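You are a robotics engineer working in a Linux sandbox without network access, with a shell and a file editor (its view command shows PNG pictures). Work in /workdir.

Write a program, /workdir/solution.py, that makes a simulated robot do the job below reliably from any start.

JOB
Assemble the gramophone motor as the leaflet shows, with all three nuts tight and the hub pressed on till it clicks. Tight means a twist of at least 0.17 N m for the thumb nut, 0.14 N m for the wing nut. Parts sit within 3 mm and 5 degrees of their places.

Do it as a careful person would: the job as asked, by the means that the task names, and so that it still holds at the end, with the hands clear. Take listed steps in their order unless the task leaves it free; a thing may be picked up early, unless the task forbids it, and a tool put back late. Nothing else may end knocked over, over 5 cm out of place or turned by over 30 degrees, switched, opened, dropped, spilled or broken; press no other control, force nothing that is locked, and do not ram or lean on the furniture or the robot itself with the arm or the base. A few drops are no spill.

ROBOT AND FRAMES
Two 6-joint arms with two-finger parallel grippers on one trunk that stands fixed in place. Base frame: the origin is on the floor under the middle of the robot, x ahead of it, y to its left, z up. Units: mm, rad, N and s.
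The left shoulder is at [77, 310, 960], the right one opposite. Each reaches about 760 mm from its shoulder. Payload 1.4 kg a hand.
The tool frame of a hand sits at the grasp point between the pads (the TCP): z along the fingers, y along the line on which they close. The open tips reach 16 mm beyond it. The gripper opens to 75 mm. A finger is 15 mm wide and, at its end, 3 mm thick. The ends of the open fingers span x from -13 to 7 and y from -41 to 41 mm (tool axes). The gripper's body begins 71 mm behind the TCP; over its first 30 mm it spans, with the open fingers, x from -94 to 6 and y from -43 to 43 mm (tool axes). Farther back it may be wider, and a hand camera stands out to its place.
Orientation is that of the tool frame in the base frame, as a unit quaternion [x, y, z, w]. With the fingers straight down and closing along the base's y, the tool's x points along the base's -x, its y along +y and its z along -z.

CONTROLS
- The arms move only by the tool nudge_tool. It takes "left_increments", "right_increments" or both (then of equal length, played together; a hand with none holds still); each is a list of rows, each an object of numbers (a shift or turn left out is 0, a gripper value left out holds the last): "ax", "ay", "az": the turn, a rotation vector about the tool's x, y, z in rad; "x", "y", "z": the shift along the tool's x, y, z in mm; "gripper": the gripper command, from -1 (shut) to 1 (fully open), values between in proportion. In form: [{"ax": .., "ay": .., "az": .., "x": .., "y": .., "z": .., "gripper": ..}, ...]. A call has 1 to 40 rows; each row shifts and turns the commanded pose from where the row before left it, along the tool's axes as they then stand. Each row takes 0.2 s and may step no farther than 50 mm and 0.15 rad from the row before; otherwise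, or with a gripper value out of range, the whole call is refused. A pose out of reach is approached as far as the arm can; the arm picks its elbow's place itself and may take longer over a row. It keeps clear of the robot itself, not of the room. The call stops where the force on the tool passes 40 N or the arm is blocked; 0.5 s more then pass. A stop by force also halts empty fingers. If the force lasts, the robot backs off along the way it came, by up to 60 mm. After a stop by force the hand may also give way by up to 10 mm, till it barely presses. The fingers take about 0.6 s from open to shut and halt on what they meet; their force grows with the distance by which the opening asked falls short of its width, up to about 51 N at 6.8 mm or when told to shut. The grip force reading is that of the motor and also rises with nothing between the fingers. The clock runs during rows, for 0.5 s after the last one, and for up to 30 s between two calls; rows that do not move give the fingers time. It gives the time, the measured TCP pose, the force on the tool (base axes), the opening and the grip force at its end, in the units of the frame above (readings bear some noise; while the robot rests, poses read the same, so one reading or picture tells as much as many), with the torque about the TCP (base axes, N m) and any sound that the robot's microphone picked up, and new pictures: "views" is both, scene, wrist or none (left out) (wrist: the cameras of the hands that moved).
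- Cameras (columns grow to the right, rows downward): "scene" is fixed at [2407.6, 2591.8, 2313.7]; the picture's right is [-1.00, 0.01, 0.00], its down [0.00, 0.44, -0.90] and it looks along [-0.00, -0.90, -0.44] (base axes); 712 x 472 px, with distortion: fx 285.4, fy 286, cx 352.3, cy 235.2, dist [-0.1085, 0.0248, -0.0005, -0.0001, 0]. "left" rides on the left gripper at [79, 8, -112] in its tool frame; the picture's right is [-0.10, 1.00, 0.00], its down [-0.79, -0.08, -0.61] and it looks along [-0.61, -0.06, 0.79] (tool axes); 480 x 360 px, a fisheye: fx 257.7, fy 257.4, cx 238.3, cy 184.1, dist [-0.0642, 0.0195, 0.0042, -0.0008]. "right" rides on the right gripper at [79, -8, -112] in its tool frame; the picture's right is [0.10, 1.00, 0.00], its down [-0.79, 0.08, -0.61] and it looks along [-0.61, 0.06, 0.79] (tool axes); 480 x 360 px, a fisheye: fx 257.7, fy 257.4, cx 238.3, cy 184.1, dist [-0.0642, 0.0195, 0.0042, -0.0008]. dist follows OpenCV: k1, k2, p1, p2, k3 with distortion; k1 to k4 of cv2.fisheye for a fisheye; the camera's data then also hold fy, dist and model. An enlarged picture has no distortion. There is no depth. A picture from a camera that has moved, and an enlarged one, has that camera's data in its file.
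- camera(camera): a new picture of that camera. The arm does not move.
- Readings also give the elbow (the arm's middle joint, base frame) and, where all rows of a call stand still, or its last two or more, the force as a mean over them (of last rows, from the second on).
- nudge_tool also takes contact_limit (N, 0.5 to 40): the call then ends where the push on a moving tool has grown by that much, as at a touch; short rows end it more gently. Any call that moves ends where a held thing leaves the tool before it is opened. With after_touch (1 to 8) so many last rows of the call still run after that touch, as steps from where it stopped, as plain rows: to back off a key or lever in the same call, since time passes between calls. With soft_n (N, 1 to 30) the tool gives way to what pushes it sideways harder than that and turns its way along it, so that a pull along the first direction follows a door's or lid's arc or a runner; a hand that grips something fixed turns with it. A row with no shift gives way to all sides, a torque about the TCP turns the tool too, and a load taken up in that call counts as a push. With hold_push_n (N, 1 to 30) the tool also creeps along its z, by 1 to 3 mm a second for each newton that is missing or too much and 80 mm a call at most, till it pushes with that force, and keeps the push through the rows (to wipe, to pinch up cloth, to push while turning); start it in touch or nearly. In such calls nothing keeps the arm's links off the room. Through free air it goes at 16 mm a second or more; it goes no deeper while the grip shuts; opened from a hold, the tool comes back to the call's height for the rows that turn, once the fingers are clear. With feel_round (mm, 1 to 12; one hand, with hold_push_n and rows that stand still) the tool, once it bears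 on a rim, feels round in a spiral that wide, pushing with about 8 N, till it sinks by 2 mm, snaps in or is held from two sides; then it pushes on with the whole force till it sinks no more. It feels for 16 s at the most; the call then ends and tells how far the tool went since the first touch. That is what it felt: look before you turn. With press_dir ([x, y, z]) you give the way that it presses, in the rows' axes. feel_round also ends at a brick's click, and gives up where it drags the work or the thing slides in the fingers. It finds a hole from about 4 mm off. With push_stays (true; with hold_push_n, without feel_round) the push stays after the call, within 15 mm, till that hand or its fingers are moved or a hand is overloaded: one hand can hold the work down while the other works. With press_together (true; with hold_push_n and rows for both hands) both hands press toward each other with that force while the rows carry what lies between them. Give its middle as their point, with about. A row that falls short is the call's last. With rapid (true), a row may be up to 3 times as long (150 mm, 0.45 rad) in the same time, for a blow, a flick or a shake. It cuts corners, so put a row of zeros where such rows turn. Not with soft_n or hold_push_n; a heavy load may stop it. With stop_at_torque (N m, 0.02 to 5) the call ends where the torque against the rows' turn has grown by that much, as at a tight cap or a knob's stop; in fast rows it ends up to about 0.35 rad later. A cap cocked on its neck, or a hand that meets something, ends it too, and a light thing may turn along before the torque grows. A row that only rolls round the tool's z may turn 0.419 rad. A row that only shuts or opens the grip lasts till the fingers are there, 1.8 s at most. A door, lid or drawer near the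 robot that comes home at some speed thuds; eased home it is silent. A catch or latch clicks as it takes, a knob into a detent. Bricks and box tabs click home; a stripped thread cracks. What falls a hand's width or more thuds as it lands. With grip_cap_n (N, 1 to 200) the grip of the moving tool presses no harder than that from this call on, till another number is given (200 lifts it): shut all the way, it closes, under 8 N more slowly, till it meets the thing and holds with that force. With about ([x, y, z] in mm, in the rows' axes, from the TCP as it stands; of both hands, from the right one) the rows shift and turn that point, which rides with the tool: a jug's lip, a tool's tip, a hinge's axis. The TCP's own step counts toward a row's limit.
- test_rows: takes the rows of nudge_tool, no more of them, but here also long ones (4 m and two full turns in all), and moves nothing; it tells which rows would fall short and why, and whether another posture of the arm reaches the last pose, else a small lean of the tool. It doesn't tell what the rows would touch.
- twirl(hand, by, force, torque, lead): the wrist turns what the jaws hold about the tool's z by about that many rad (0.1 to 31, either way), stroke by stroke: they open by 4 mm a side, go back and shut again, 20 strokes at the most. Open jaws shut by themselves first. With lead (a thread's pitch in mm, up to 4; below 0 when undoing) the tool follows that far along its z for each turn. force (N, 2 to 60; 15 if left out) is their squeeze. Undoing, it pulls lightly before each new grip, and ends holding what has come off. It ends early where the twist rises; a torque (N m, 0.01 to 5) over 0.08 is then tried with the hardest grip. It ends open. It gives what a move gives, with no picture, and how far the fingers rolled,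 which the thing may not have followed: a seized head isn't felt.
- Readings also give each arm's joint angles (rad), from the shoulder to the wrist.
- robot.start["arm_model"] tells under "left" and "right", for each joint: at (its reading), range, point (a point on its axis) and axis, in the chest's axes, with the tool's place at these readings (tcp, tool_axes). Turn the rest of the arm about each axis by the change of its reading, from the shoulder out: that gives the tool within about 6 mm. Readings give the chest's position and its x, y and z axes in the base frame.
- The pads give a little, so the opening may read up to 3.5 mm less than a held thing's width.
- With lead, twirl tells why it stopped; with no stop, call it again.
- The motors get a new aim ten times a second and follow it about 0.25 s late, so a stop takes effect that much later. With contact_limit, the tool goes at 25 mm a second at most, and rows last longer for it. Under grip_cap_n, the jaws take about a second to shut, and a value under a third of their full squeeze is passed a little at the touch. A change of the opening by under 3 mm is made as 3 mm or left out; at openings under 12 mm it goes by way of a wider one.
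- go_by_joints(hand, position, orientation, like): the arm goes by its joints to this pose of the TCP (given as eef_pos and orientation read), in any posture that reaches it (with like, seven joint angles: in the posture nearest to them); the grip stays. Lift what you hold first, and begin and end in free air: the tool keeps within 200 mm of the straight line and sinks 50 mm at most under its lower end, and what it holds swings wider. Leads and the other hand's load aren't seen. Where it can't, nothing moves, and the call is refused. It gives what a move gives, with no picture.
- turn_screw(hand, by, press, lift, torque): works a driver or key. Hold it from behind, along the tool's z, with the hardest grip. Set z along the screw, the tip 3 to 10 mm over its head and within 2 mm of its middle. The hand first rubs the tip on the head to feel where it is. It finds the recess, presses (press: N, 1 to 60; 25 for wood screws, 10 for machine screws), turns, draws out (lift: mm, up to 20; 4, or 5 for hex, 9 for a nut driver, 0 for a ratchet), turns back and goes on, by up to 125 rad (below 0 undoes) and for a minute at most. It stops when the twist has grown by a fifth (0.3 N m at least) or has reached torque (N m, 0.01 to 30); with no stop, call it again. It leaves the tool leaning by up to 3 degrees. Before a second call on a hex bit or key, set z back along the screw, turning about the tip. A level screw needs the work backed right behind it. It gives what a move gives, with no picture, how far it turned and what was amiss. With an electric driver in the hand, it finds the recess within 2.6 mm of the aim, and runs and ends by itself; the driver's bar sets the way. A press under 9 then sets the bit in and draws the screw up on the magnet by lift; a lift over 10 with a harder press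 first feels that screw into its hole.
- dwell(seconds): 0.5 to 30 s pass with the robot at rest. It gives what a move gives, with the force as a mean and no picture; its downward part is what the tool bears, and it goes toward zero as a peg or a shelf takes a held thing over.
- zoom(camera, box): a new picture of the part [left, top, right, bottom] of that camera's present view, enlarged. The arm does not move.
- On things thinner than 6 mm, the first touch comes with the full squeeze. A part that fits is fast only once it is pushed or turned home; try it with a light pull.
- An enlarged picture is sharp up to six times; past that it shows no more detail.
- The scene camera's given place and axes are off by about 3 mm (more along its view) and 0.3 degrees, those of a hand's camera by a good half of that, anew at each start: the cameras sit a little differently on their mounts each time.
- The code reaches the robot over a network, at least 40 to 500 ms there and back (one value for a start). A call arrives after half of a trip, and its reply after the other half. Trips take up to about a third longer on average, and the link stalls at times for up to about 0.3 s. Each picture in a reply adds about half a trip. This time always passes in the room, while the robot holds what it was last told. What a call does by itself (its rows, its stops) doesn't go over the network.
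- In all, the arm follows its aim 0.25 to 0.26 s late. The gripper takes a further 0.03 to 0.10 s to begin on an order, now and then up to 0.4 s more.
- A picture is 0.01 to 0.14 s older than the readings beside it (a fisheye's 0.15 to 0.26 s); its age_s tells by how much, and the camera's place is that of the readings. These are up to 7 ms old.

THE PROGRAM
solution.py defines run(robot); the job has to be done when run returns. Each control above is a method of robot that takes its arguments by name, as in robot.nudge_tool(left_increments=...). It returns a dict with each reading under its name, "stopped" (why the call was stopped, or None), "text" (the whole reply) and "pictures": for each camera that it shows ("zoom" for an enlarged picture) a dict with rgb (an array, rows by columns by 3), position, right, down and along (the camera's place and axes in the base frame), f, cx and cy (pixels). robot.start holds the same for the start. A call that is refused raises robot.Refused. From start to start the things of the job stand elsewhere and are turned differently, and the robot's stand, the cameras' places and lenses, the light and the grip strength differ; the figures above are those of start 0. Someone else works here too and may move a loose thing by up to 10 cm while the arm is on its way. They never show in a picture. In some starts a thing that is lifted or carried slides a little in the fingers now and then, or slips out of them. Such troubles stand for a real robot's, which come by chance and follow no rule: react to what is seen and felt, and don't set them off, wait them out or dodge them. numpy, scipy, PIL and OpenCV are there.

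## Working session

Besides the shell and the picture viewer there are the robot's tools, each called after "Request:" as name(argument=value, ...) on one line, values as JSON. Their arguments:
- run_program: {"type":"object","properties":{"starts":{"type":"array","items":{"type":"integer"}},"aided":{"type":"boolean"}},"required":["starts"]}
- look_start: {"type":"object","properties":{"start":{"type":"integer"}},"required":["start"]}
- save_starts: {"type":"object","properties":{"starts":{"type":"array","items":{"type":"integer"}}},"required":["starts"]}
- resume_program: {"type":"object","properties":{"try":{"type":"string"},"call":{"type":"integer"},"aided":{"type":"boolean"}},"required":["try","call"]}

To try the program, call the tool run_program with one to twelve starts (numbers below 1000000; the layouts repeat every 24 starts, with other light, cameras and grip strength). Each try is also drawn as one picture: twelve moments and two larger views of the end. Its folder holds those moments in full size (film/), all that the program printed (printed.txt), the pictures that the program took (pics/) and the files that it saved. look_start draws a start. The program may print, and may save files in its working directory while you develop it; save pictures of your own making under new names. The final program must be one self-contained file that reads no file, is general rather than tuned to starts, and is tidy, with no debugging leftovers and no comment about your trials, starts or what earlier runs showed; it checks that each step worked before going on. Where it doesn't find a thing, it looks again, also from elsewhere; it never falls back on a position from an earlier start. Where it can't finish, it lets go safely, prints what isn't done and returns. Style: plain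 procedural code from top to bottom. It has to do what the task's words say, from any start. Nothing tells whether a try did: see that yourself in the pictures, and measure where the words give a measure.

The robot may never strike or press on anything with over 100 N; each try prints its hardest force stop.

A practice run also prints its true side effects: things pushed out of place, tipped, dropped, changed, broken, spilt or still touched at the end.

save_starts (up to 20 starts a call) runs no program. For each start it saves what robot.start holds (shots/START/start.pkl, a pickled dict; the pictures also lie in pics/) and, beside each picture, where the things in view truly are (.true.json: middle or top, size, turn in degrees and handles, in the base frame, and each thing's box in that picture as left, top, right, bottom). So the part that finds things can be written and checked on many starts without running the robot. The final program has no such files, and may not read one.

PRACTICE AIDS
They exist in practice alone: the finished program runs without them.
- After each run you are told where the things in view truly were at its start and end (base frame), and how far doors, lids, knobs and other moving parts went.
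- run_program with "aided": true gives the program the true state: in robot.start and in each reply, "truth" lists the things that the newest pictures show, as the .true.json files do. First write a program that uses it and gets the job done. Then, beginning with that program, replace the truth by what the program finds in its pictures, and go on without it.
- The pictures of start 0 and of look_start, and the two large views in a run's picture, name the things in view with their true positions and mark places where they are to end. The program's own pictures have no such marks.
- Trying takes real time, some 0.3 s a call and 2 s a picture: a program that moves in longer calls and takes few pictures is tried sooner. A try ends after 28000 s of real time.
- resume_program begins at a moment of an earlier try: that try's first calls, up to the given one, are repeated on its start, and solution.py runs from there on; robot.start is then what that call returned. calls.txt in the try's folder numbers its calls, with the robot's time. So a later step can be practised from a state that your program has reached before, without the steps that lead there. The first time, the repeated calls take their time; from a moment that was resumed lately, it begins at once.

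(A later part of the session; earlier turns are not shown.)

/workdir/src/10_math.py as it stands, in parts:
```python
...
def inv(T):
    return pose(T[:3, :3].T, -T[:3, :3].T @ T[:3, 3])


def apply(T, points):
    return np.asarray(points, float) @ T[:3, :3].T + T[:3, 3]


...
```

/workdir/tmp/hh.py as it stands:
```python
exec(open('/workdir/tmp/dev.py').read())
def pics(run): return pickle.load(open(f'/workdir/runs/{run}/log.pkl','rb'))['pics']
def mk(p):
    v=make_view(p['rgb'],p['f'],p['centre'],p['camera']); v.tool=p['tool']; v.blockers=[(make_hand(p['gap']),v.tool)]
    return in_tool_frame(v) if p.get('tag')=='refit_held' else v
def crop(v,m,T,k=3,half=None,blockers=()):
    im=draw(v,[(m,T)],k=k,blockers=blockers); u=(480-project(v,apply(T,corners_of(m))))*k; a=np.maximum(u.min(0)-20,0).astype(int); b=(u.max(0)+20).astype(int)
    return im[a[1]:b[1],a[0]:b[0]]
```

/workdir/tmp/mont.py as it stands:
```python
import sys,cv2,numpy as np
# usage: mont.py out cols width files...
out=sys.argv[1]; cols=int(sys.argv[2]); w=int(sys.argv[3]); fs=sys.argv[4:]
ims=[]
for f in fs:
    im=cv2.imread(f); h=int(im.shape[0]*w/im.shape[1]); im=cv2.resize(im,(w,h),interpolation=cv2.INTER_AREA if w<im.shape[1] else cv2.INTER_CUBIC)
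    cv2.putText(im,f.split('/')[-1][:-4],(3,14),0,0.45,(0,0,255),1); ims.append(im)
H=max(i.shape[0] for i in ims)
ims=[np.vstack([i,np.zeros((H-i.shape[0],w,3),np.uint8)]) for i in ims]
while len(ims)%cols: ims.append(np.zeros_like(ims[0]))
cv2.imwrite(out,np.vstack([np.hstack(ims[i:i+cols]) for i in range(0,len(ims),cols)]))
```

Request:
resume_program(try="021_start1", call=206)

```text
start 1: the program ran to its end; ended at 347 s after 26 calls; force stops 0; side effects: gm pillar1 is still touched; picture: runs/022_start1/film.png
truly, at the start (base frame, mm): spring barrel middle [664.0, 239.0, 756.0], turned 113.0 degrees; second wheel middle [570.0, -220.0, 788.0], turned -90.0 degrees; turntable spindle middle [570.0, -370.0, 805.0], turned -90.0 degrees; governor middle [570.0, -300.0, 789.0], turned -90.0 degrees; speed brake middle [497.0, -360.0, 790.0], turned -90.0 degrees; pillar middle [490.0, -235.0, 791.0], turned -90.0 degrees; pillar middle [490.0, -295.0, 791.0], turned -90.0 degrees; motor bridge middle [475.0, 233.0, 771.0], turned -90.0 degrees; pawl middle [361.0, 141.0, 757.0], turned 121.0 degrees; ratchet wheel middle [558.0, 176.0, 756.0], turned 27.0 degrees; thumb nut middle [344.0, -198.0, 759.0], turned -60.0 degrees; thumb nut middle [367.0, 208.0, 759.0], turned -106.0 degrees; wing nut middle [314.0, -77.0, 750.0], turned -179.0 degrees; turntable hub middle [615.0, 6.0, 768.0], turned -164.0 degrees; bridge rest middle [475.0, 233.0, 757.0], turned -90.0 degrees; peg board middle [530.0, -295.0, 767.0], turned -90.0 degrees
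truly, at the end (base frame, mm): spring barrel middle [465.0, 15.0, 786.0], turned 69.0 degrees; second wheel middle [465.0, -30.0, 798.0], turned -29.0 degrees; turntable spindle middle [465.0, -66.0, 813.0], turned -61.0 degrees; governor middle [465.0, -94.0, 799.0], turned -16.0 degrees; speed brake middle [437.0, -94.0, 798.0], turned -90.0 degrees; pillar middle [465.0, 65.0, 799.0], turned -35.0 degrees; pillar middle [465.0, -133.0, 886.0], turned -176.0 degrees; motor bridge middle [475.0, 233.0, 771.0], turned -90.0 degrees; pawl middle [361.0, 141.0, 757.0], turned 121.0 degrees; ratchet wheel middle [558.0, 176.0, 756.0], turned 27.0 degrees; thumb nut middle [344.0, -198.0, 759.0], turned -60.0 degrees; thumb nut middle [367.0, 208.0, 759.0], turned -106.0 degrees; wing nut middle [313.0, -77.0, 749.0], turned -180.0 degrees; turntable hub middle [615.0, 6.0, 768.0], turned -164.0 degrees; motor bed middle [465.0, -35.0, 804.0], turned -90.0 degrees; repair board middle [475.0, -35.0, 746.0], turned -90.0 degrees
[206 t=300 r=321] ===== right pillar right cost 1.09  yaw 30 -60
[207 t=304 r=324]   travel miss [-0.7  1.6 -0.8  0.  -0.2 -0.3] F [-5.5 -0.7 -2. ] gap 36.2 
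[208 t=304 r=325] ov1 refit right right pillar score 0.78/434 moved [ 0.4 -0.2  0.5 -0.2  0.2  0.1]
[210 t=307 r=327] ov2 refit right right pillar score 0.76/434 moved [-0.2 -0.7  0.8  0.1 -0.1  0. ]
[211 t=308 r=329]   steer drop 0.0 miss [ 0.3  0.7 -1.7  0.   0.2 -0.2] z 59.0 slack 4.4 Fz 1.2
[213 t=312 r=339]   took True gap 14.5 F [ 0.7  0.1 -3.5] weight 0.8
[213 t=312 r=339] checkpoint held
[214 t=315 r=345]   travel miss [-0.2  3.3  1.6  0.4 -0.5  0.1] F [7.5 1.6 1.1] gap 14.5 weight 1.3
[215 t=315 r=346] ov3 refit_held score 0.60/249 moved [-0.2  0.3  0.1 -0.1 -0.3 -0.3]
[216 t=315 r=348] ov4 bed_offset right score 0.68/874 moved [0.4 1.8 1.4 0.3 0.1 0. ]
[217 t=318 r=350]   steer drop 0.0 miss [-0.3  1.5 -2.8  0.2  0.2 -0.2] z 163.1 slack 0.1 Fz 0.6
[218 t=318 r=352] ov5 bed_offset right score 0.68/886 moved [0.4 2.3 1.3 0.4 0.1 0.1]
[219 t=320 r=354]   steer drop 6.7 miss [ 0.9 -0.6  5.7 -0.2  0.3 -0.2] z 157.1 slack 0.9 Fz -0.1
[220 t=321 r=356]   steer drop 1.0 miss [-0.1 -0.6 -0.2 -0.1  0.2 -0.2] z 157.3 slack 2.1 Fz -1.9
[221 t=323 r=361]   steer drop 8.2 miss [-0.6 -0.6  4.6 -0.1  0.6  0.1] z 152.7 slack 10.5 Fz 4.9
[222 t=326 r=377]   scrubbed [-0.7 -1.1  4.3 -0.1  0.5  0.1] z 153.0 slack 10.8
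[223 t=327 r=382]   steer drop 0.7 miss [-1.2  0.1  0.3 -0.   0.3  0.1] z 152.8 slack 11.1 Fz 3.3
[224 t=331 r=399]   scrubbed [-1.  -0.1  0.3 -0.2  0.2  0.1] z 152.7 slack 11.1
[225 t=332 r=405]   steer drop 0.7 miss [-1.   0.1 -0.1 -0.2  0.4  0.2] z 152.8 slack 11.9 Fz 5.0
[226 t=336 r=426]   scrubbed [-0.5 -0.4  0.2 -0.2  0.3 -0.1] z 152.5 slack 11.6
[227 t=337 r=435]   steer drop 0.7 miss [ 0.7 -0.8 -0.1 -0.1  0.   0. ] z 152.7 slack 12.4 Fz 0.6
[228 t=340 r=457]   scrubbed [-0.1 -1.6 -0.  -0.  -0.3 -0.2] z 152.6 slack 12.3
[229 t=342 r=464]   steer drop 0.7 miss [-1.5  1.7 -0.1 -0.2  0.6  0.4] z 152.6 slack 13.1 Fz 4.7
[230 t=345 r=485]   scrubbed [-1.4  1.  -0.2  0.1  0.5  0.1] z 152.8 slack 13.2
[230 t=345 r=485] put failed
[230 t=345 r=485] checkpoint fail
[231 t=345 r=487] ov6 refit_held score 0.52/242 moved [-0.5 -0.   0.   0.  -0.3  0.2]
[232 t=345 r=490] ov7 bed_offset right score 0.66/1076 moved [ 0.4  0.7  0.3  0.2  0.2 -0.1]
```

```bash
cd /workdir && cut -c1-130 runs/022_start1/printed.txt | head -n -22
```

```text
[206 t=300 r=321] ===== right pillar right cost 1.09  yaw 30 -60
[207 t=304 r=324]   travel miss [-0.7  1.6 -0.8  0.  -0.2 -0.3] F [-5.5 -0.7 -2. ] gap 36.2 
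[208 t=304 r=325] ov1 refit right right pillar score 0.78/434 moved [ 0.4 -0.2  0.5 -0.2  0.2  0.1]
[210 t=307 r=327] ov2 refit right right pillar score 0.76/434 moved [-0.2 -0.7  0.8  0.1 -0.1  0. ]
[211 t=308 r=329]   steer drop 0.0 miss [ 0.3  0.7 -1.7  0.   0.2 -0.2] z 59.0 slack 4.4 Fz 1.2
[213 t=312 r=339]   took True gap 14.5 F [ 0.7  0.1 -3.5] weight 0.8
```

```bash
cd /workdir/runs/022_start1; python3 ../../tmp/mont.py ../../tmp/a.png 2 780 ov_003.jpg ov_005.jpg ov_006.jpg ov_007.jpg
```

```text
(no output)
```

View /workdir/tmp/a.png

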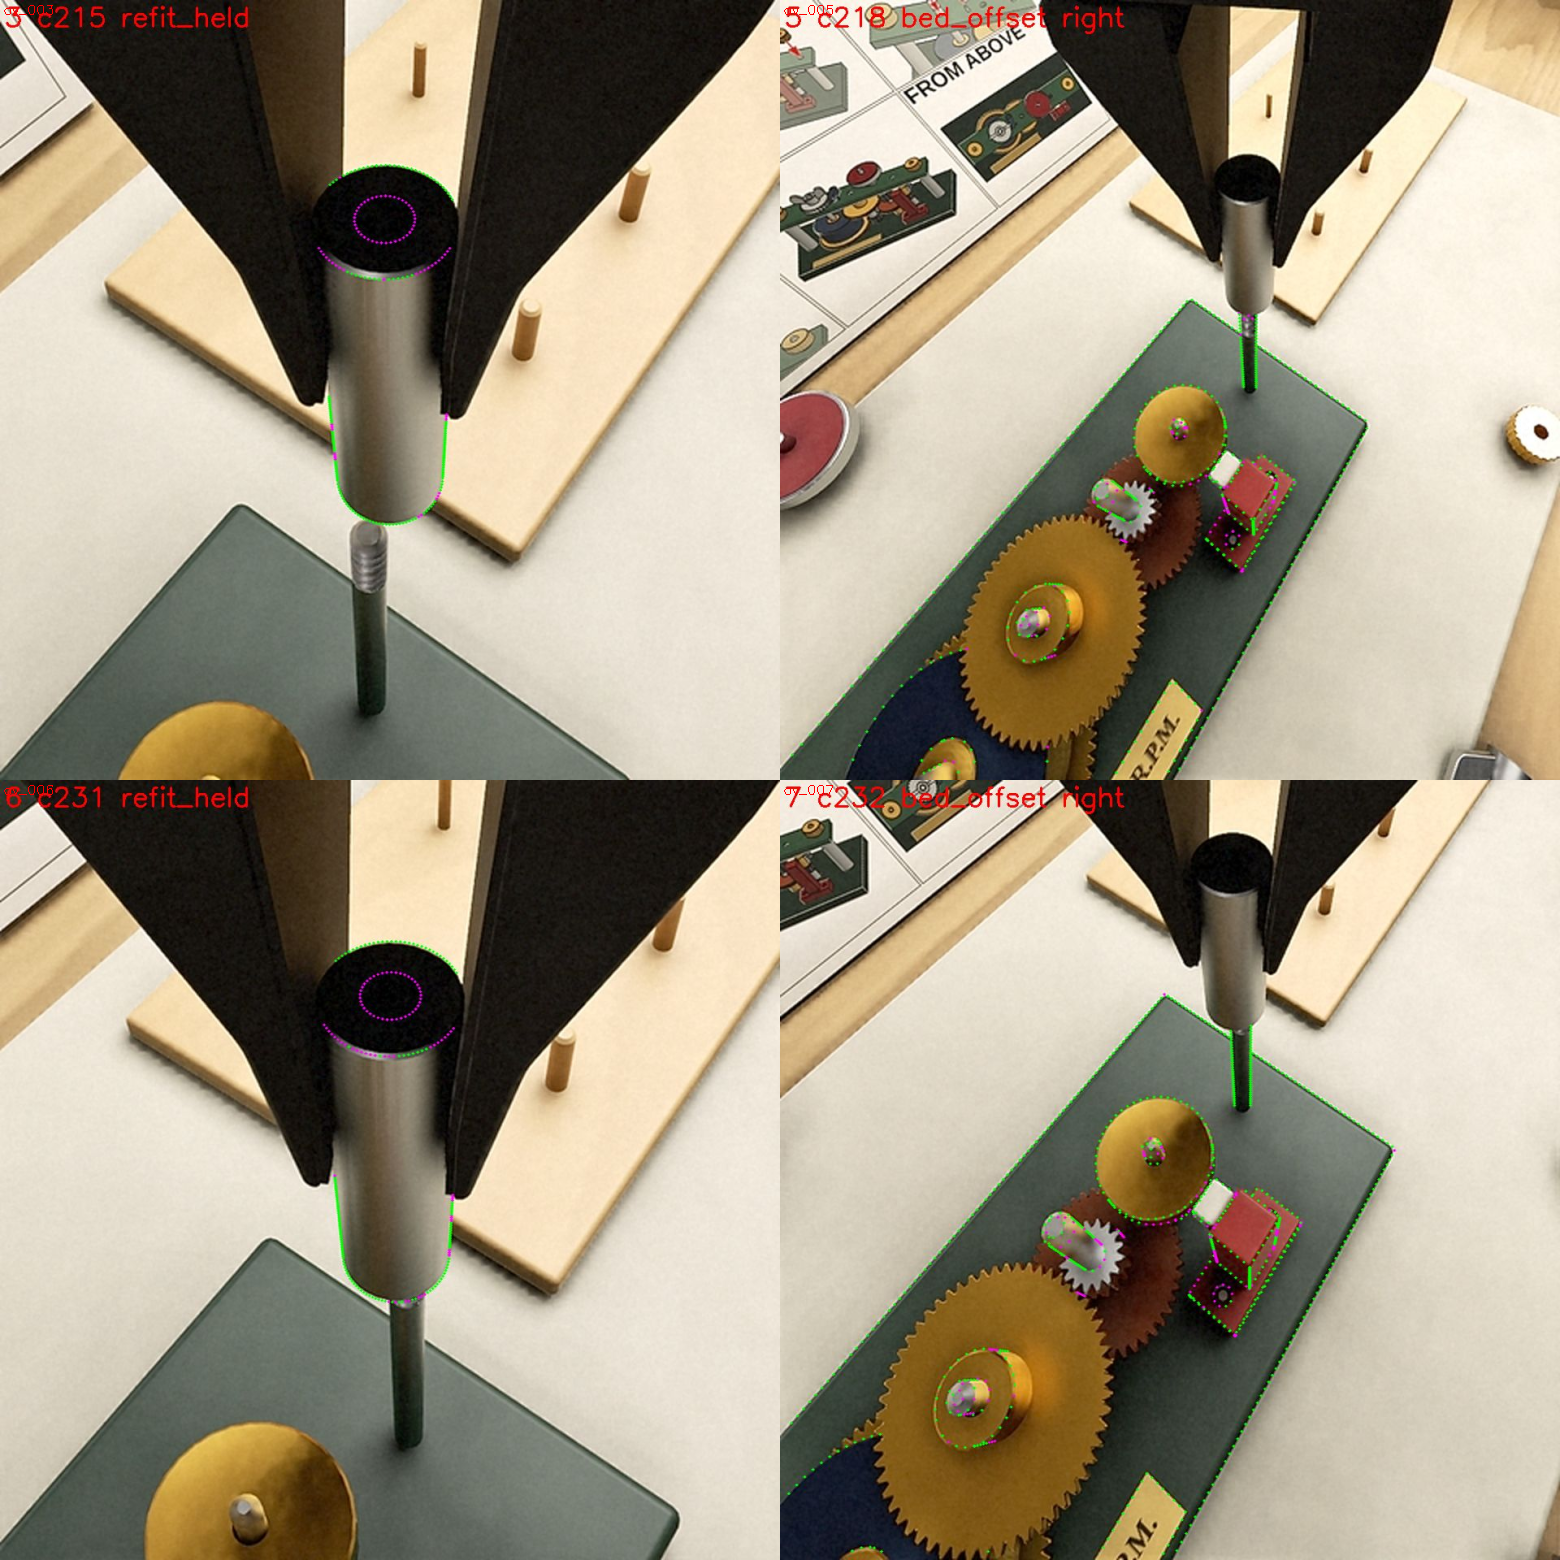

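```bash
cd /workdir && cat > tmp/h6.py <<'E'
exec(open('/workdir/tmp/hh.py').read())
for run,ovs in (('022_start1',(3,4,5,6,7)),('021_start1',(33,34,35,36,37,38,39))):
  for p in pics(run):
    if p.get('ov') in ovs:
        H=p['fit'] if p['tag']=='refit_held' else H
        if p['tag']=='bed_offset':
            T=inv(p['fit'])@p['tool']@H; print(p['ov'],'bottom',apply(T,(0,0,0)),'middle',apply(T,(0,0,31)),'kin',apply(p['tool']@H,(0,0,0)),'offset at stud tip',apply(p['fit'],(0,-100,103))-(0,-100,103))
        else: print(p['ov'],'held',apply(H,[(0,0,0),(0,0,62)]).ravel())
E
python3 tmp/h6.py
```

```text
3 held [ -1.7    0.37  48.82  -1.22   0.33 -13.18]
4 bottom [   0.01 -105.82  113.5 ] middle [   0.12 -105.3   144.5 ] kin [   0.37 -104.09  114.88] offset at stud tip [0.35 1.8  1.41]
5 bottom [   0.28 -101.65  112.7 ] middle [   0.12 -101.45  143.7 ] kin [  0.75 -99.44 113.98] offset at stud tip [0.44 2.28 1.3 ]
6 held [ -2.69   0.35  49.43  -1.92   0.34 -12.56]
7 bottom [  0.32 -98.23 102.5 ] middle [ -0.04 -98.08 133.5 ] kin [  1.06 -97.85 102.83] offset at stud tip [0.73 0.39 0.33]
33 held [ -2.14   0.47  48.09  -3.34   0.59 -13.9 ]
34 bottom [  -0.35 -107.95  112.66] middle [   0.2  -108.22  143.65] kin [   0.1  -106.01  114.13] offset at stud tip [0.43 1.99 1.52]
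35 bottom [  0.34 -99.81 110.94] middle [  0.47 -99.99 141.94] kin [  0.86 -97.73 112.01] offset at stud tip [0.51 2.13 1.07]
36 held [ -2.2    0.59  48.02  -3.29   0.61 -13.97]
37 bottom [ -0.76 -99.21 100.27] middle [ -0.99 -99.17 131.27] kin [  0.02 -97.26 101.18] offset at stud tip [0.78 1.94 0.9 ]
38 held [ -2.21   0.57  48.01  -3.28   0.62 -13.98]
39 bottom [  0.06 -98.87 100.44] middle [  0.08 -98.77 131.44] kin [  0.63 -96.63 101.21] offset at stud tip [0.57 2.23 0.77]
```

```bash
cd /workdir && ls && wc -l src/*.py && cat mk.sh
```

```text
__pycache__
mk.sh
pics
runs
shots
solution.py
src
start0
tmp
   134 src/10_math.py
   176 src/20_solids.py
   167 src/25_things.py
   170 src/30_vision.py
   384 src/40_arm.py
    99 src/50_survey.py
   199 src/60_grips.py
   163 src/70_handling.py
    95 src/base0.py
    94 src/devhook.py
   149 src/eng0.py
    21 src/exp1.py
    31 src/exp10.py
    13 src/exp11.py
    18 src/exp12.py
    21 src/exp13.py
    28 src/exp2.py
    28 src/exp3.py
    32 src/exp4.py
    21 src/exp5.py
    58 src/exp6.py
    28 src/exp7.py
    17 src/exp8.py
    20 src/exp9.py
  2166 total
#!/bin/bash
# ./mk.sh            final build;  ./mk.sh expN [state.pkl]   dev build
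cd /workdir
cat src/[1-8][0-9]_*.py > solution.py
if [ -n "$1" ]; then
  cat src/devhook.py >> solution.py
  if [ -n "$2" ]; then python3 -c "
import base64,zlib,sys
print('STATE=',repr(base64.b64encode(zlib.compress(open('$2','rb').read(),9)).decode()))" >> solution.py; fi
  cat src/$1.py >> solution.py
fi
python3 -m py_compile solution.py && wc -l solution.py
```

```bash
cd /workdir && cat src/10_math.py src/20_solids.py src/25_things.py
```

```text
"""Assembles the gramophone motor. Lengths are in mm, angles in rad, poses are 4x4 matrices."""
from functools import lru_cache
from types import SimpleNamespace

import cv2
import numpy as np
from scipy.spatial import ConvexHull
from scipy.spatial.transform import Rotation

job = SimpleNamespace()     # what is known while the job runs; filled in by run()


# ---------------------------------------------------------------- poses

UP = np.array([0.0, 0.0, 1.0])
DEG = np.pi / 180


def unit(v):
    v = np.asarray(v, float)
    return v / (np.linalg.norm(v, axis=-1, keepdims=True) + 1e-12)


def rot(v):
    return cv2.Rodrigues(np.asarray(v, float))[0]


def rotvec(R):
    return Rotation.from_matrix(R).as_rotvec()


def pose(R=np.eye(3), p=(0, 0, 0)):
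    T = np.eye(4)
    T[:3, :3], T[:3, 3] = R, p
    return T


def shift(x, y, z):
    return pose(p=(x, y, z))


def spin(angle):
    return pose(rot([0, 0, angle]))


def inv(T):
    return pose(T[:3, :3].T, -T[:3, :3].T @ T[:3, 3])


def apply(T, points):
    return np.asarray(points, float) @ T[:3, :3].T + T[:3, 3]


def twist(x, pivot=np.zeros(3)):
    """The motion that turns by x[3:] about the pivot and shifts by x[:3]."""
    R = rot(x[3:])
    return pose(R, pivot + x[:3] - R @ pivot)


def untwist(T, pivot=np.zeros(3)):
    return np.r_[apply(T, pivot) - pivot, rotvec(T[:3, :3])]


def turn_onto(a, b):
    """The least rotation that takes direction a to direction b."""
    a, b = unit(a), unit(b)
    axis = np.cross(a, b)
    if np.linalg.norm(axis) < 1e-9:
        axis = np.cross(a, [0.6, 0.8, 0.0])
    return rot(unit(axis) * np.arccos(np.clip(a @ b, -1, 1)))


def angle_between(a, b):
    return np.arccos(np.clip(unit(a) @ unit(b), -1, 1))


def heading(T):
    return np.arctan2(T[1, 0], T[0, 0])


def wrap(angle, period=2 * np.pi):
    return (angle + period / 2) % period - period / 2


def downward(yaw, lean):
    """Fingers down with the camera behind them, facing yaw, the tips leaning forward by lean."""
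    return rot([0, 0, yaw]) @ rot([0, -lean, 0]) @ np.diag([-1.0, 1.0, -1.0])


# ---------------------------------------------------------------- the arms' geometry

HANDS = {'left': 1.0, 'right': -1.0}
WRIST = np.array([-44.0, 0.0, -166.3])
UPPER_ARM, FOREARM, WRIST_LINK, ELBOW_BEND = 264.0, 252.2, 74.0, 0.2401
JOINT_LOW = np.array([-2.583, -1.536, ELBOW_BEND + 0.1, -1.536, 0.035, -2.059])
JOINT_HIGH = np.array([3.019, 2.059, 3.054, 1.536, 3.107, 2.059])


def shoulder(hand):
    return np.array([60.0, 300.0 * HANDS[hand], 960.0])


def forward(hand, q):
    """The tool's pose at six joint angles."""
    side = HANDS[hand]
    a, b, c = q[1], q[1] + q[2] - ELBOW_BEND, q[1] + q[2] + q[3]
    out = 20 + UPPER_ARM * np.sin(a) + FOREARM * np.sin(b) + WRIST_LINK * np.sin(c)
    up = UPPER_ARM * np.cos(a) + FOREARM * np.cos(b) + WRIST_LINK * np.cos(c)
    swing = rot([0, 0, -side * q[0]])
    R = swing @ rot([0, c, 0]) @ rot([side * (np.pi / 2 - q[4]), 0, 0]) @ rot([0, 0, -side * q[5]])
    return pose(R, shoulder(hand) + swing @ [out, 0, up] - R @ WRIST)


def backward(hand, T):
    """The six joint angles for a pose of the tool; the elbow is straight if that is too far."""
    side = HANDS[hand]
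    w = apply(T, WRIST) - shoulder(hand)
    swing = np.arctan2(w[1], w[0])
    R = rot([0, 0, -swing]) @ T[:3, :3]
    c = np.arctan2(R[0, 2], R[2, 2]) % (2 * np.pi)
    out = np.hypot(w[0], w[1]) - 20 - WRIST_LINK * np.sin(c)
    up = w[2] - WRIST_LINK * np.cos(c)
    cosine = min((out ** 2 + up ** 2 - UPPER_ARM ** 2 - FOREARM ** 2) / (2 * UPPER_ARM * FOREARM), 1.0)
    bend = np.arccos(cosine)
    a = np.arctan2(out, up) - np.arctan2(FOREARM * np.sin(bend), UPPER_ARM + FOREARM * cosine)
    return np.array([-side * swing, a, bend + ELBOW_BEND, c - a - bend - ELBOW_BEND,
                     np.pi / 2 + side * np.arcsin(np.clip(R[1, 2], -1, 1)),
                     -side * np.arctan2(R[1, 0], R[1, 1])])


def within_limits(hand, T):
    return forward(hand, np.clip(backward(hand, T), JOINT_LOW + 0.01, JOINT_HIGH - 0.01))


# ---------------------------------------------------------------- solids
# A solid holds samples of its visible edges, the rods and convex hulls that hide things behind
# them, and coloured convex lumps that stand for its bulk.

SAMPLE = 0.5
POINT, ALONG, FACE_A, FACE_B, BRIGHT = (slice(i, i + 3) for i in range(0, 15, 3))
LIMB, CREASE, TOOTH = 15, 16, 17


def solid():
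    return SimpleNamespace(edges=np.zeros((0, 18)), rods=np.zeros((0, 5)), hulls=[], lumps=[])


def add_edge(m, points, along, face_a, face_b, bright=(0, 0, 0), limb=0.0, crease=1.0, tooth=0.0):
    """bright points to the edge's brighter side; limb is the radius of a round flank; crease is the
    edge's weight where both of its faces show."""
    rows = np.zeros((len(points), 18))
    for columns, value in ((POINT, points), (ALONG, along), (FACE_A, face_a), (FACE_B, face_b),
                           (BRIGHT, bright), (LIMB, limb), (CREASE, crease), (TOOTH, tooth)):
        rows[:, columns] = value
    m.edges = np.vstack([m.edges, rows])


def steps_along(length):
    count = max(1, int(length / SAMPLE))
    return (np.arange(count) + 0.5) / count


def add_line(m, a, b, face_a, face_b, **kind):
    a, b = np.asarray(a, float), np.asarray(b, float)
    points = a + np.outer(steps_along(np.linalg.norm(b - a)), b - a)
    add_edge(m, points, unit(b - a), face_a, face_b, **kind)


def spokes(angles):
    return np.c_[np.cos(angles), np.sin(angles), np.zeros(len(angles))]


def add_ring(m, centre, radius, face_a, face_b, hole=False):
    """The faces' normals are given as (outward, upward)."""
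    out = spokes(2 * np.pi * steps_along(2 * np.pi * radius))
    add_edge(m, centre + radius * out, np.cross(UP, out), face_a[0] * out + face_a[1] * UP,
             face_b[0] * out + face_b[1] * UP, bright=out * hole)


def add_bore(m, x, y, z, radius, facing=1):
    add_ring(m, (x, y, z), radius, (0, facing), (0, facing), hole=True)


def add_rod(m, colour, x, y, radius, z0, z1, top_radius=None):
    top_radius = top_radius or radius
    m.rods = np.vstack([m.rods, (x, y, min(radius, top_radius), z0, z1)])
    out = spokes(np.arange(20) * np.pi / 10)
    m.lumps.append((np.vstack([(x, y, z0) + radius * out, (x, y, z1) + top_radius * out]), colour))


def add_lathe(m, colour, profile, x=0.0, y=0.0):
    """A turned piece; its profile of (radius, height) runs from below up. Inner corners get a ring."""
    profile = np.array(profile, float)
    normals = unit(np.diff(profile, axis=0)[:, ::-1] * [1, -1])
    for (radius, z), before, after in zip(profile[1:], normals, normals[1:]):
        add_ring(m, (x, y, z), radius, before, after)
    for (r0, z0), (r1, z1) in zip(profile, profile[1:]):
        if z1 > z0:
            add_rod(m, colour, x, y, r0, z0, z1, r1)
            t = steps_along(z1 - z0)
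            for side in (1, -1):
                add_edge(m, (x, y, z0) + np.outer(t * (z1 - z0), UP), UP, 0, 0,
                         limb=side * (r0 + t * (r1 - r0)))


def add_post(m, x, y, radius, z0, z1, point, tip_radius):
    add_lathe(m, 'steel', [(radius, z0), (radius, z1 - point), (tip_radius, z1), (0, z1)], x, y)


def add_hull(m, colour, corners):
    corners = np.asarray(corners, float)
    m.hulls.append(np.unique(ConvexHull(corners).equations.round(4), axis=0))
    m.lumps.append((corners, colour))


def add_prism(m, colour, base, rise, dark=False, skip=(), **kind):
    """A convex polygon drawn out along rise; the sides listed in skip get no edges."""
    base, rise = np.asarray(base, float), np.asarray(rise, float)
    add_hull(m, colour, np.vstack([base, base + rise]))
    up, following = unit(rise), np.roll(base, -1, 0)
    outs = unit(np.cross(following - base, up))
    outs *= np.sign(((base - base.mean(0)) * outs).sum(1))[:, None]
    for i, (a, b, out) in enumerate(zip(base, following, outs)):
        if i in skip:
            continue
        lines = [(a, b, -up), (a + rise, b + rise, up)]
        if (i - 1) % len(base) not in skip:
            lines.append((a, a + rise, outs[i - 1]))
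        for start, end, face in lines:
            add_line(m, start, end, out, face, bright=(out + face) * dark, **kind)


def oblong(x0, x1, y0, y1, z):
    return np.array([(x0, y0, z), (x1, y0, z), (x1, y1, z), (x0, y1, z)], float)


def add_box(m, colour, x0, x1, y0, y1, z0, z1, **kind):
    add_prism(m, colour, oblong(x0, x1, y0, y1, z0), (0, 0, z1 - z0), **kind)


def add_gear(m, colour, count, tooth, z0, z1, uprights=False):
    """tooth lists the corners of one tooth as (fraction of the pitch, radius)."""
    radii = [radius for _, radius in tooth]
    add_rod(m, colour, 0, 0, max(radii), z0, z1)
    m.rods[-1, 2] = min(radii)
    angles = [(i + part) * 2 * np.pi / count for i in range(count) for part, _ in tooth]
    corners = spokes(angles) * np.tile(radii, count)[:, None]
    outs = unit(np.cross(np.roll(corners, -1, 0) - corners, UP))
    for i, (a, b, out) in enumerate(zip(corners, np.roll(corners, -1, 0), outs)):
        add_line(m, a + z1 * UP, b + z1 * UP, out, UP, tooth=1)
        add_line(m, a + z0 * UP, b + z0 * UP, out, -UP, tooth=1, crease=0)
        if uprights and radii[i % len(tooth)] == max(radii):
            add_line(m, a + z0 * UP, a + z1 * UP, out, outs[i - 1], tooth=1)


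def spur(root, tip):
    return [(-0.4, root), (-0.1, tip), (0.1, tip), (0.4, root)]


def joined(pieces):
    """One solid from upright (solid, pose) pieces; how their teeth are turned counts as unknown."""
    whole = solid()
    for m, T in pieces:
        edges = m.edges[m.edges[:, TOOTH] == 0]
        edges[:, :15] = (edges[:, :15].reshape(-1, 3) @ T[:3, :3].T).reshape(-1, 15)
        edges[:, POINT] += T[:3, 3]
        whole.edges = np.vstack([whole.edges, edges])
        for x, y, radius, z0, z1 in m.rods:
            x, y, lift = apply(T, (x, y, 0))
            whole.rods = np.vstack([whole.rods, (x, y, radius, z0 + lift, z1 + lift)])
        whole.hulls += [planes @ inv(T) for planes in m.hulls]
        whole.lumps += [(apply(T, corners), colour) for corners, colour in m.lumps]
    return whole


def corners_of(m):
    return np.vstack([corners for corners, _ in m.lumps])


def middle_of(m, T):
    corners = corners_of(m)
    return apply(T, (corners.min(0) + corners.max(0)) / 2)


def size_of(m):
    return np.linalg.norm(np.ptp(corners_of(m), axis=0))


def hidden(m, eye, points, inset=0.25):
    """Which of the points the solid hides from the eye; all in the solid's frame."""
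    rays = eye - points
    x, y, radius, z0, z1 = m.rods.T
    px, py = points[:, :1] - x, points[:, 1:2] - y
    a = (rays[:, :2] ** 2).sum(1)[:, None] + 1e-9
    b = px * rays[:, :1] + py * rays[:, 1:2]
    square = b * b - a * (px * px + py * py - (radius - inset) ** 2)
    root = np.sqrt(np.maximum(square, 0))
    low = (z0 + inset / 2 - points[:, 2:]) / (rays[:, 2:] + 1e-9)
    high = (z1 - inset / 2 - points[:, 2:]) / (rays[:, 2:] + 1e-9)
    enter = np.maximum(np.maximum((-b - root) / a, np.minimum(low, high)), 0)
    leave = np.minimum(np.minimum((-b + root) / a, np.maximum(low, high)), 1)
    covered = ((square > 0) & (enter < leave)).any(1)
    for planes in m.hulls:
        rate = rays @ planes[:, :3].T + 1e-9
        t = -(points @ planes[:, :3].T + planes[:, 3] + inset) / rate
        enter = np.maximum(np.where(rate < 0, t, 0).max(1), 0)
        covered |= enter < np.minimum(np.where(rate > 0, t, 1).min(1), 1)
    return covered


# ---------------------------------------------------------------- the things of the job
# Each stands on z = 0, and a part's origin lies on the axis of its bore. The bed's own frame (x away
# from the robot, y to its left) is the frame in which all the work is planned.

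STUD, ARBOR, WHEEL_POST, BUSH, GOVERNOR_POST = 100.0, 50.0, 5.0, -31.0, -59.0     # y on the bed
PLATE_TOP, WASHER_TOP, BRIDGE_LEVEL, BRIDGE_TOP = 16.0, 18.0, 78.0, 86.0          # z on the bed
BRAKE_X, BRAKE_PINS = -31.0, (-46.0, -72.0)
PAWL_PIN, STOP_PIN = (10.9, 23.5), (-5.0, 20.55)
BOARD_TOP, TABLE_TOP = 0.0, -12.0
BOARD = (-140.0, 160.0, -400.0, 400.0)                                            # the board under the bed


def make_bed():
    m = solid()
    add_box(m, 'dark', -54.6, 54.6, -119.6, 119.6, 0.4, 15.6, dark=True, crease=0)
    label = oblong(-52, -38, 0, 100, PLATE_TOP)
    for a, b in zip(label, np.roll(label, -1, 0)):
        add_line(m, a, b, UP, UP, bright=unit(np.cross(UP, b - a)))
    for y in (STUD, -STUD):
        add_post(m, 0, y, 3, PLATE_TOP, 103, 1.5, 2)
    for y, washer, radius, top, point, tip in ((ARBOR, 7.95, 4, 105, 1.6, 2.95), (WHEEL_POST, 6.95, 3, 85, 2, 1.2),
                                               (GOVERNOR_POST, 6.35, 2.45, 85, 2, 1)):
        add_lathe(m, 'brass', [(washer, PLATE_TOP), (washer, WASHER_TOP), (0, WASHER_TOP)], 0, y)
        add_post(m, 0, y, radius, WASHER_TOP, top, point, tip)
    add_lathe(m, 'brass', [(7.9, PLATE_TOP), (7.9, 36), (0, 36)], 0, BUSH)
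    add_bore(m, 0, BUSH, 36, 3.6)
    for y in BRAKE_PINS:
        add_post(m, BRAKE_X, y, 2.25, PLATE_TOP, 25.1, 1.5, 1.4)
    return m


def make_barrel():
    m = solid()
    add_gear(m, 'brass', 72, spur(34.75, 37), 0, 4)
    add_lathe(m, 'dark', [(29, 4), (29, 30.7), (0, 30.7)])
    add_lathe(m, 'brass', [(8.8, 30.7), (8.8, 32), (0, 32)])
    add_bore(m, 0, 0, 32, 4.25)
    add_bore(m, 0, 0, 0, 4.25, facing=-1)
    return m


def make_spindle():
    m = solid()
    add_lathe(m, 'steel', [(0, 0), (2, 0), (3.45, 2), (3.45, 21.5)])
    add_gear(m, 'red', 44, spur(20.9, 22.6), 21.5, 25.3)
    add_lathe(m, 'steel', [(3.45, 25.3), (3.45, 35)])
    add_lathe(m, 'steel', [(8.7, 35), (8.7, 48)])
    add_lathe(m, 'steel', [(8, 48), (3.45, 48), (3.45, 86.6), (2, 90), (0, 90)])
    return m


def make_second_wheel():
    m = solid()
    add_lathe(m, 'steel', [(9.9, 0), (9.9, 8)])
    add_lathe(m, 'brass', [(6.3, 8), (6.3, 36)])
    add_gear(m, 'brass', 56, spur(27, 28.85), 35.8, 39.75)
    add_lathe(m, 'brass', [(8.85, 39.75), (8.85, 55.7), (0, 55.7)])
    add_bore(m, 0, 0, 55.9, 3.3)
    return m


def make_governor():
    m = solid()
    add_lathe(m, 'steel', [(0, 0), (5, 0), (5, 17), (6.7, 17), (6.7, 27), (4.75, 27), (4.75, 50.6)])
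    add_rod(m, 'dark', 0, 0, 13, 37, 47)
    add_lathe(m, 'brass', [(0, 50.6), (16, 50.6), (16, 58), (0, 58)])
    add_bore(m, 0, 0, 58, 2.55)
    return m


def make_brake():
    m = solid()
    add_box(m, 'red', -8.8, 8.8, -18.85, 18.85, 0, 10)
    add_box(m, 'red', -5.75, 6.8, -6.8, 6.8, 10, 61)
    add_box(m, 'steel', 6.8, 14, -4.8, 4.8, 52, 60)
    for y in (-13, 13):
        add_bore(m, 0, y, 10, 2.9)
    return m


def make_pillar():
    m = solid()
    add_lathe(m, 'steel', [(0, 0.2), (8, 0.2), (8, 61.8), (0, 61.8)])
    add_bore(m, 0, 0, 62, 3.3)
    add_bore(m, 0, 0, 0, 3.3, facing=-1)
    return m


def make_bridge():
    m = solid()
    add_box(m, 'green', -20, 20, -116, 116, 0, 8)
    for y, radius in ((STUD, 3.45), (-STUD, 3.45), (ARBOR, 4.45), (WHEEL_POST, 3.5), (BUSH, 4.35), (GOVERNOR_POST, 2.95)):
        add_bore(m, 0, y, 8, radius)
    add_post(m, *PAWL_PIN, 2.15, 8, 19, 1.1, 1.1)
    add_post(m, *STOP_PIN, 1.5, 8, 15, 1, 0.6)
    return m


def make_thumb_nut():
    m = solid()
    add_lathe(m, 'brass', [(0, 0), (7, 0), (7, 4.2), (11.7, 4.2), (11.7, 14), (0, 14)])
    add_bore(m, 0, 0, 14, 3.35)
    add_bore(m, 0, 0, 0, 3.35, facing=-1)
    return m


def make_ratchet():
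    m = solid()
    add_gear(m, 'steel', 24, [(0, 17), (0.15, 19.6)], 0, 8, uprights=True)
    add_bore(m, 0, 0, 8, 4.28)
    add_bore(m, 0, 0, 0, 4.28, facing=-1)
    return m


def make_pawl():
    m = solid()
    add_lathe(m, 'dark', [(0, 0), (5.45, 0), (5.45, 10), (0, 10)])
    add_prism(m, 'dark', [(3.2, -3.7, 0), (20.5, -2, 0), (18.2, 3.05, 0), (3.2, 4.4, 0)], (0, 0, 10), skip=(3,))
    add_bore(m, 0, 0, 10, 2.5)
    add_bore(m, 0, 0, 0, 2.5, facing=-1)
    return m


def make_wing_nut():
    m = solid()
    add_lathe(m, 'steel', [(0, 0), (8, 0), (8, 11.4), (0, 11.4)])
    add_bore(m, 0, 0, 11.4, 4.5)
    add_bore(m, 0, 0, 0, 4.5, facing=-1)
    wing = [(8, 2.3), (21, 8.6), (21.5, 11), (21.5, 20), (13.2, 21), (8, 11.9)]
    for side in (1, -1):
        add_prism(m, 'steel', [(-2, side * y, z) for y, z in wing], (4, 0, 0), skip=(5,))
    return m


def make_hub():
    m = solid()
    add_lathe(m, 'steel', [(0, 0), (10.8, 0), (10.8, 12.6), (24, 12.6), (24, 20.8), (0, 20.8)])
    add_lathe(m, 'red', [(22.2, 20.8), (22.2, 21.8), (0, 21.8)])
    add_lathe(m, 'steel', [(9, 21.8), (3.5, 21.8), (3.5, 29.5), (1.5, 32), (0, 32)])
    return m


def make_peg_board():
    m = solid()
    add_box(m, 'wood', -69.6, 69.6, -109.6, 109.6, 0.4, 7.6, crease=0.3)
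    m.hulls = []
    add_lathe(m, 'brass', [(11, 8), (11, 24), (0, 24)], 40, -75)
    return m


def make_bridge_rest():
    m = solid()
    for y in (-80, 80):
        add_box(m, 'wood', -30, 30, y - 5, y + 5, 0, 10)
    return m


def make_surroundings():
    """The board, and the room to leave for the leaflet that leans behind it."""
    m = solid()
    add_box(m, 'steel', *BOARD, TABLE_TOP, BOARD_TOP)
    m.hulls[0] = m.hulls[0] @ shift(0, 0, 2)
    for step in range(24):
        m.lumps.append((oblong(188 + 8 * step, 520, -290, 220, 14 * (step + 1)), 'steel'))
    return m
```

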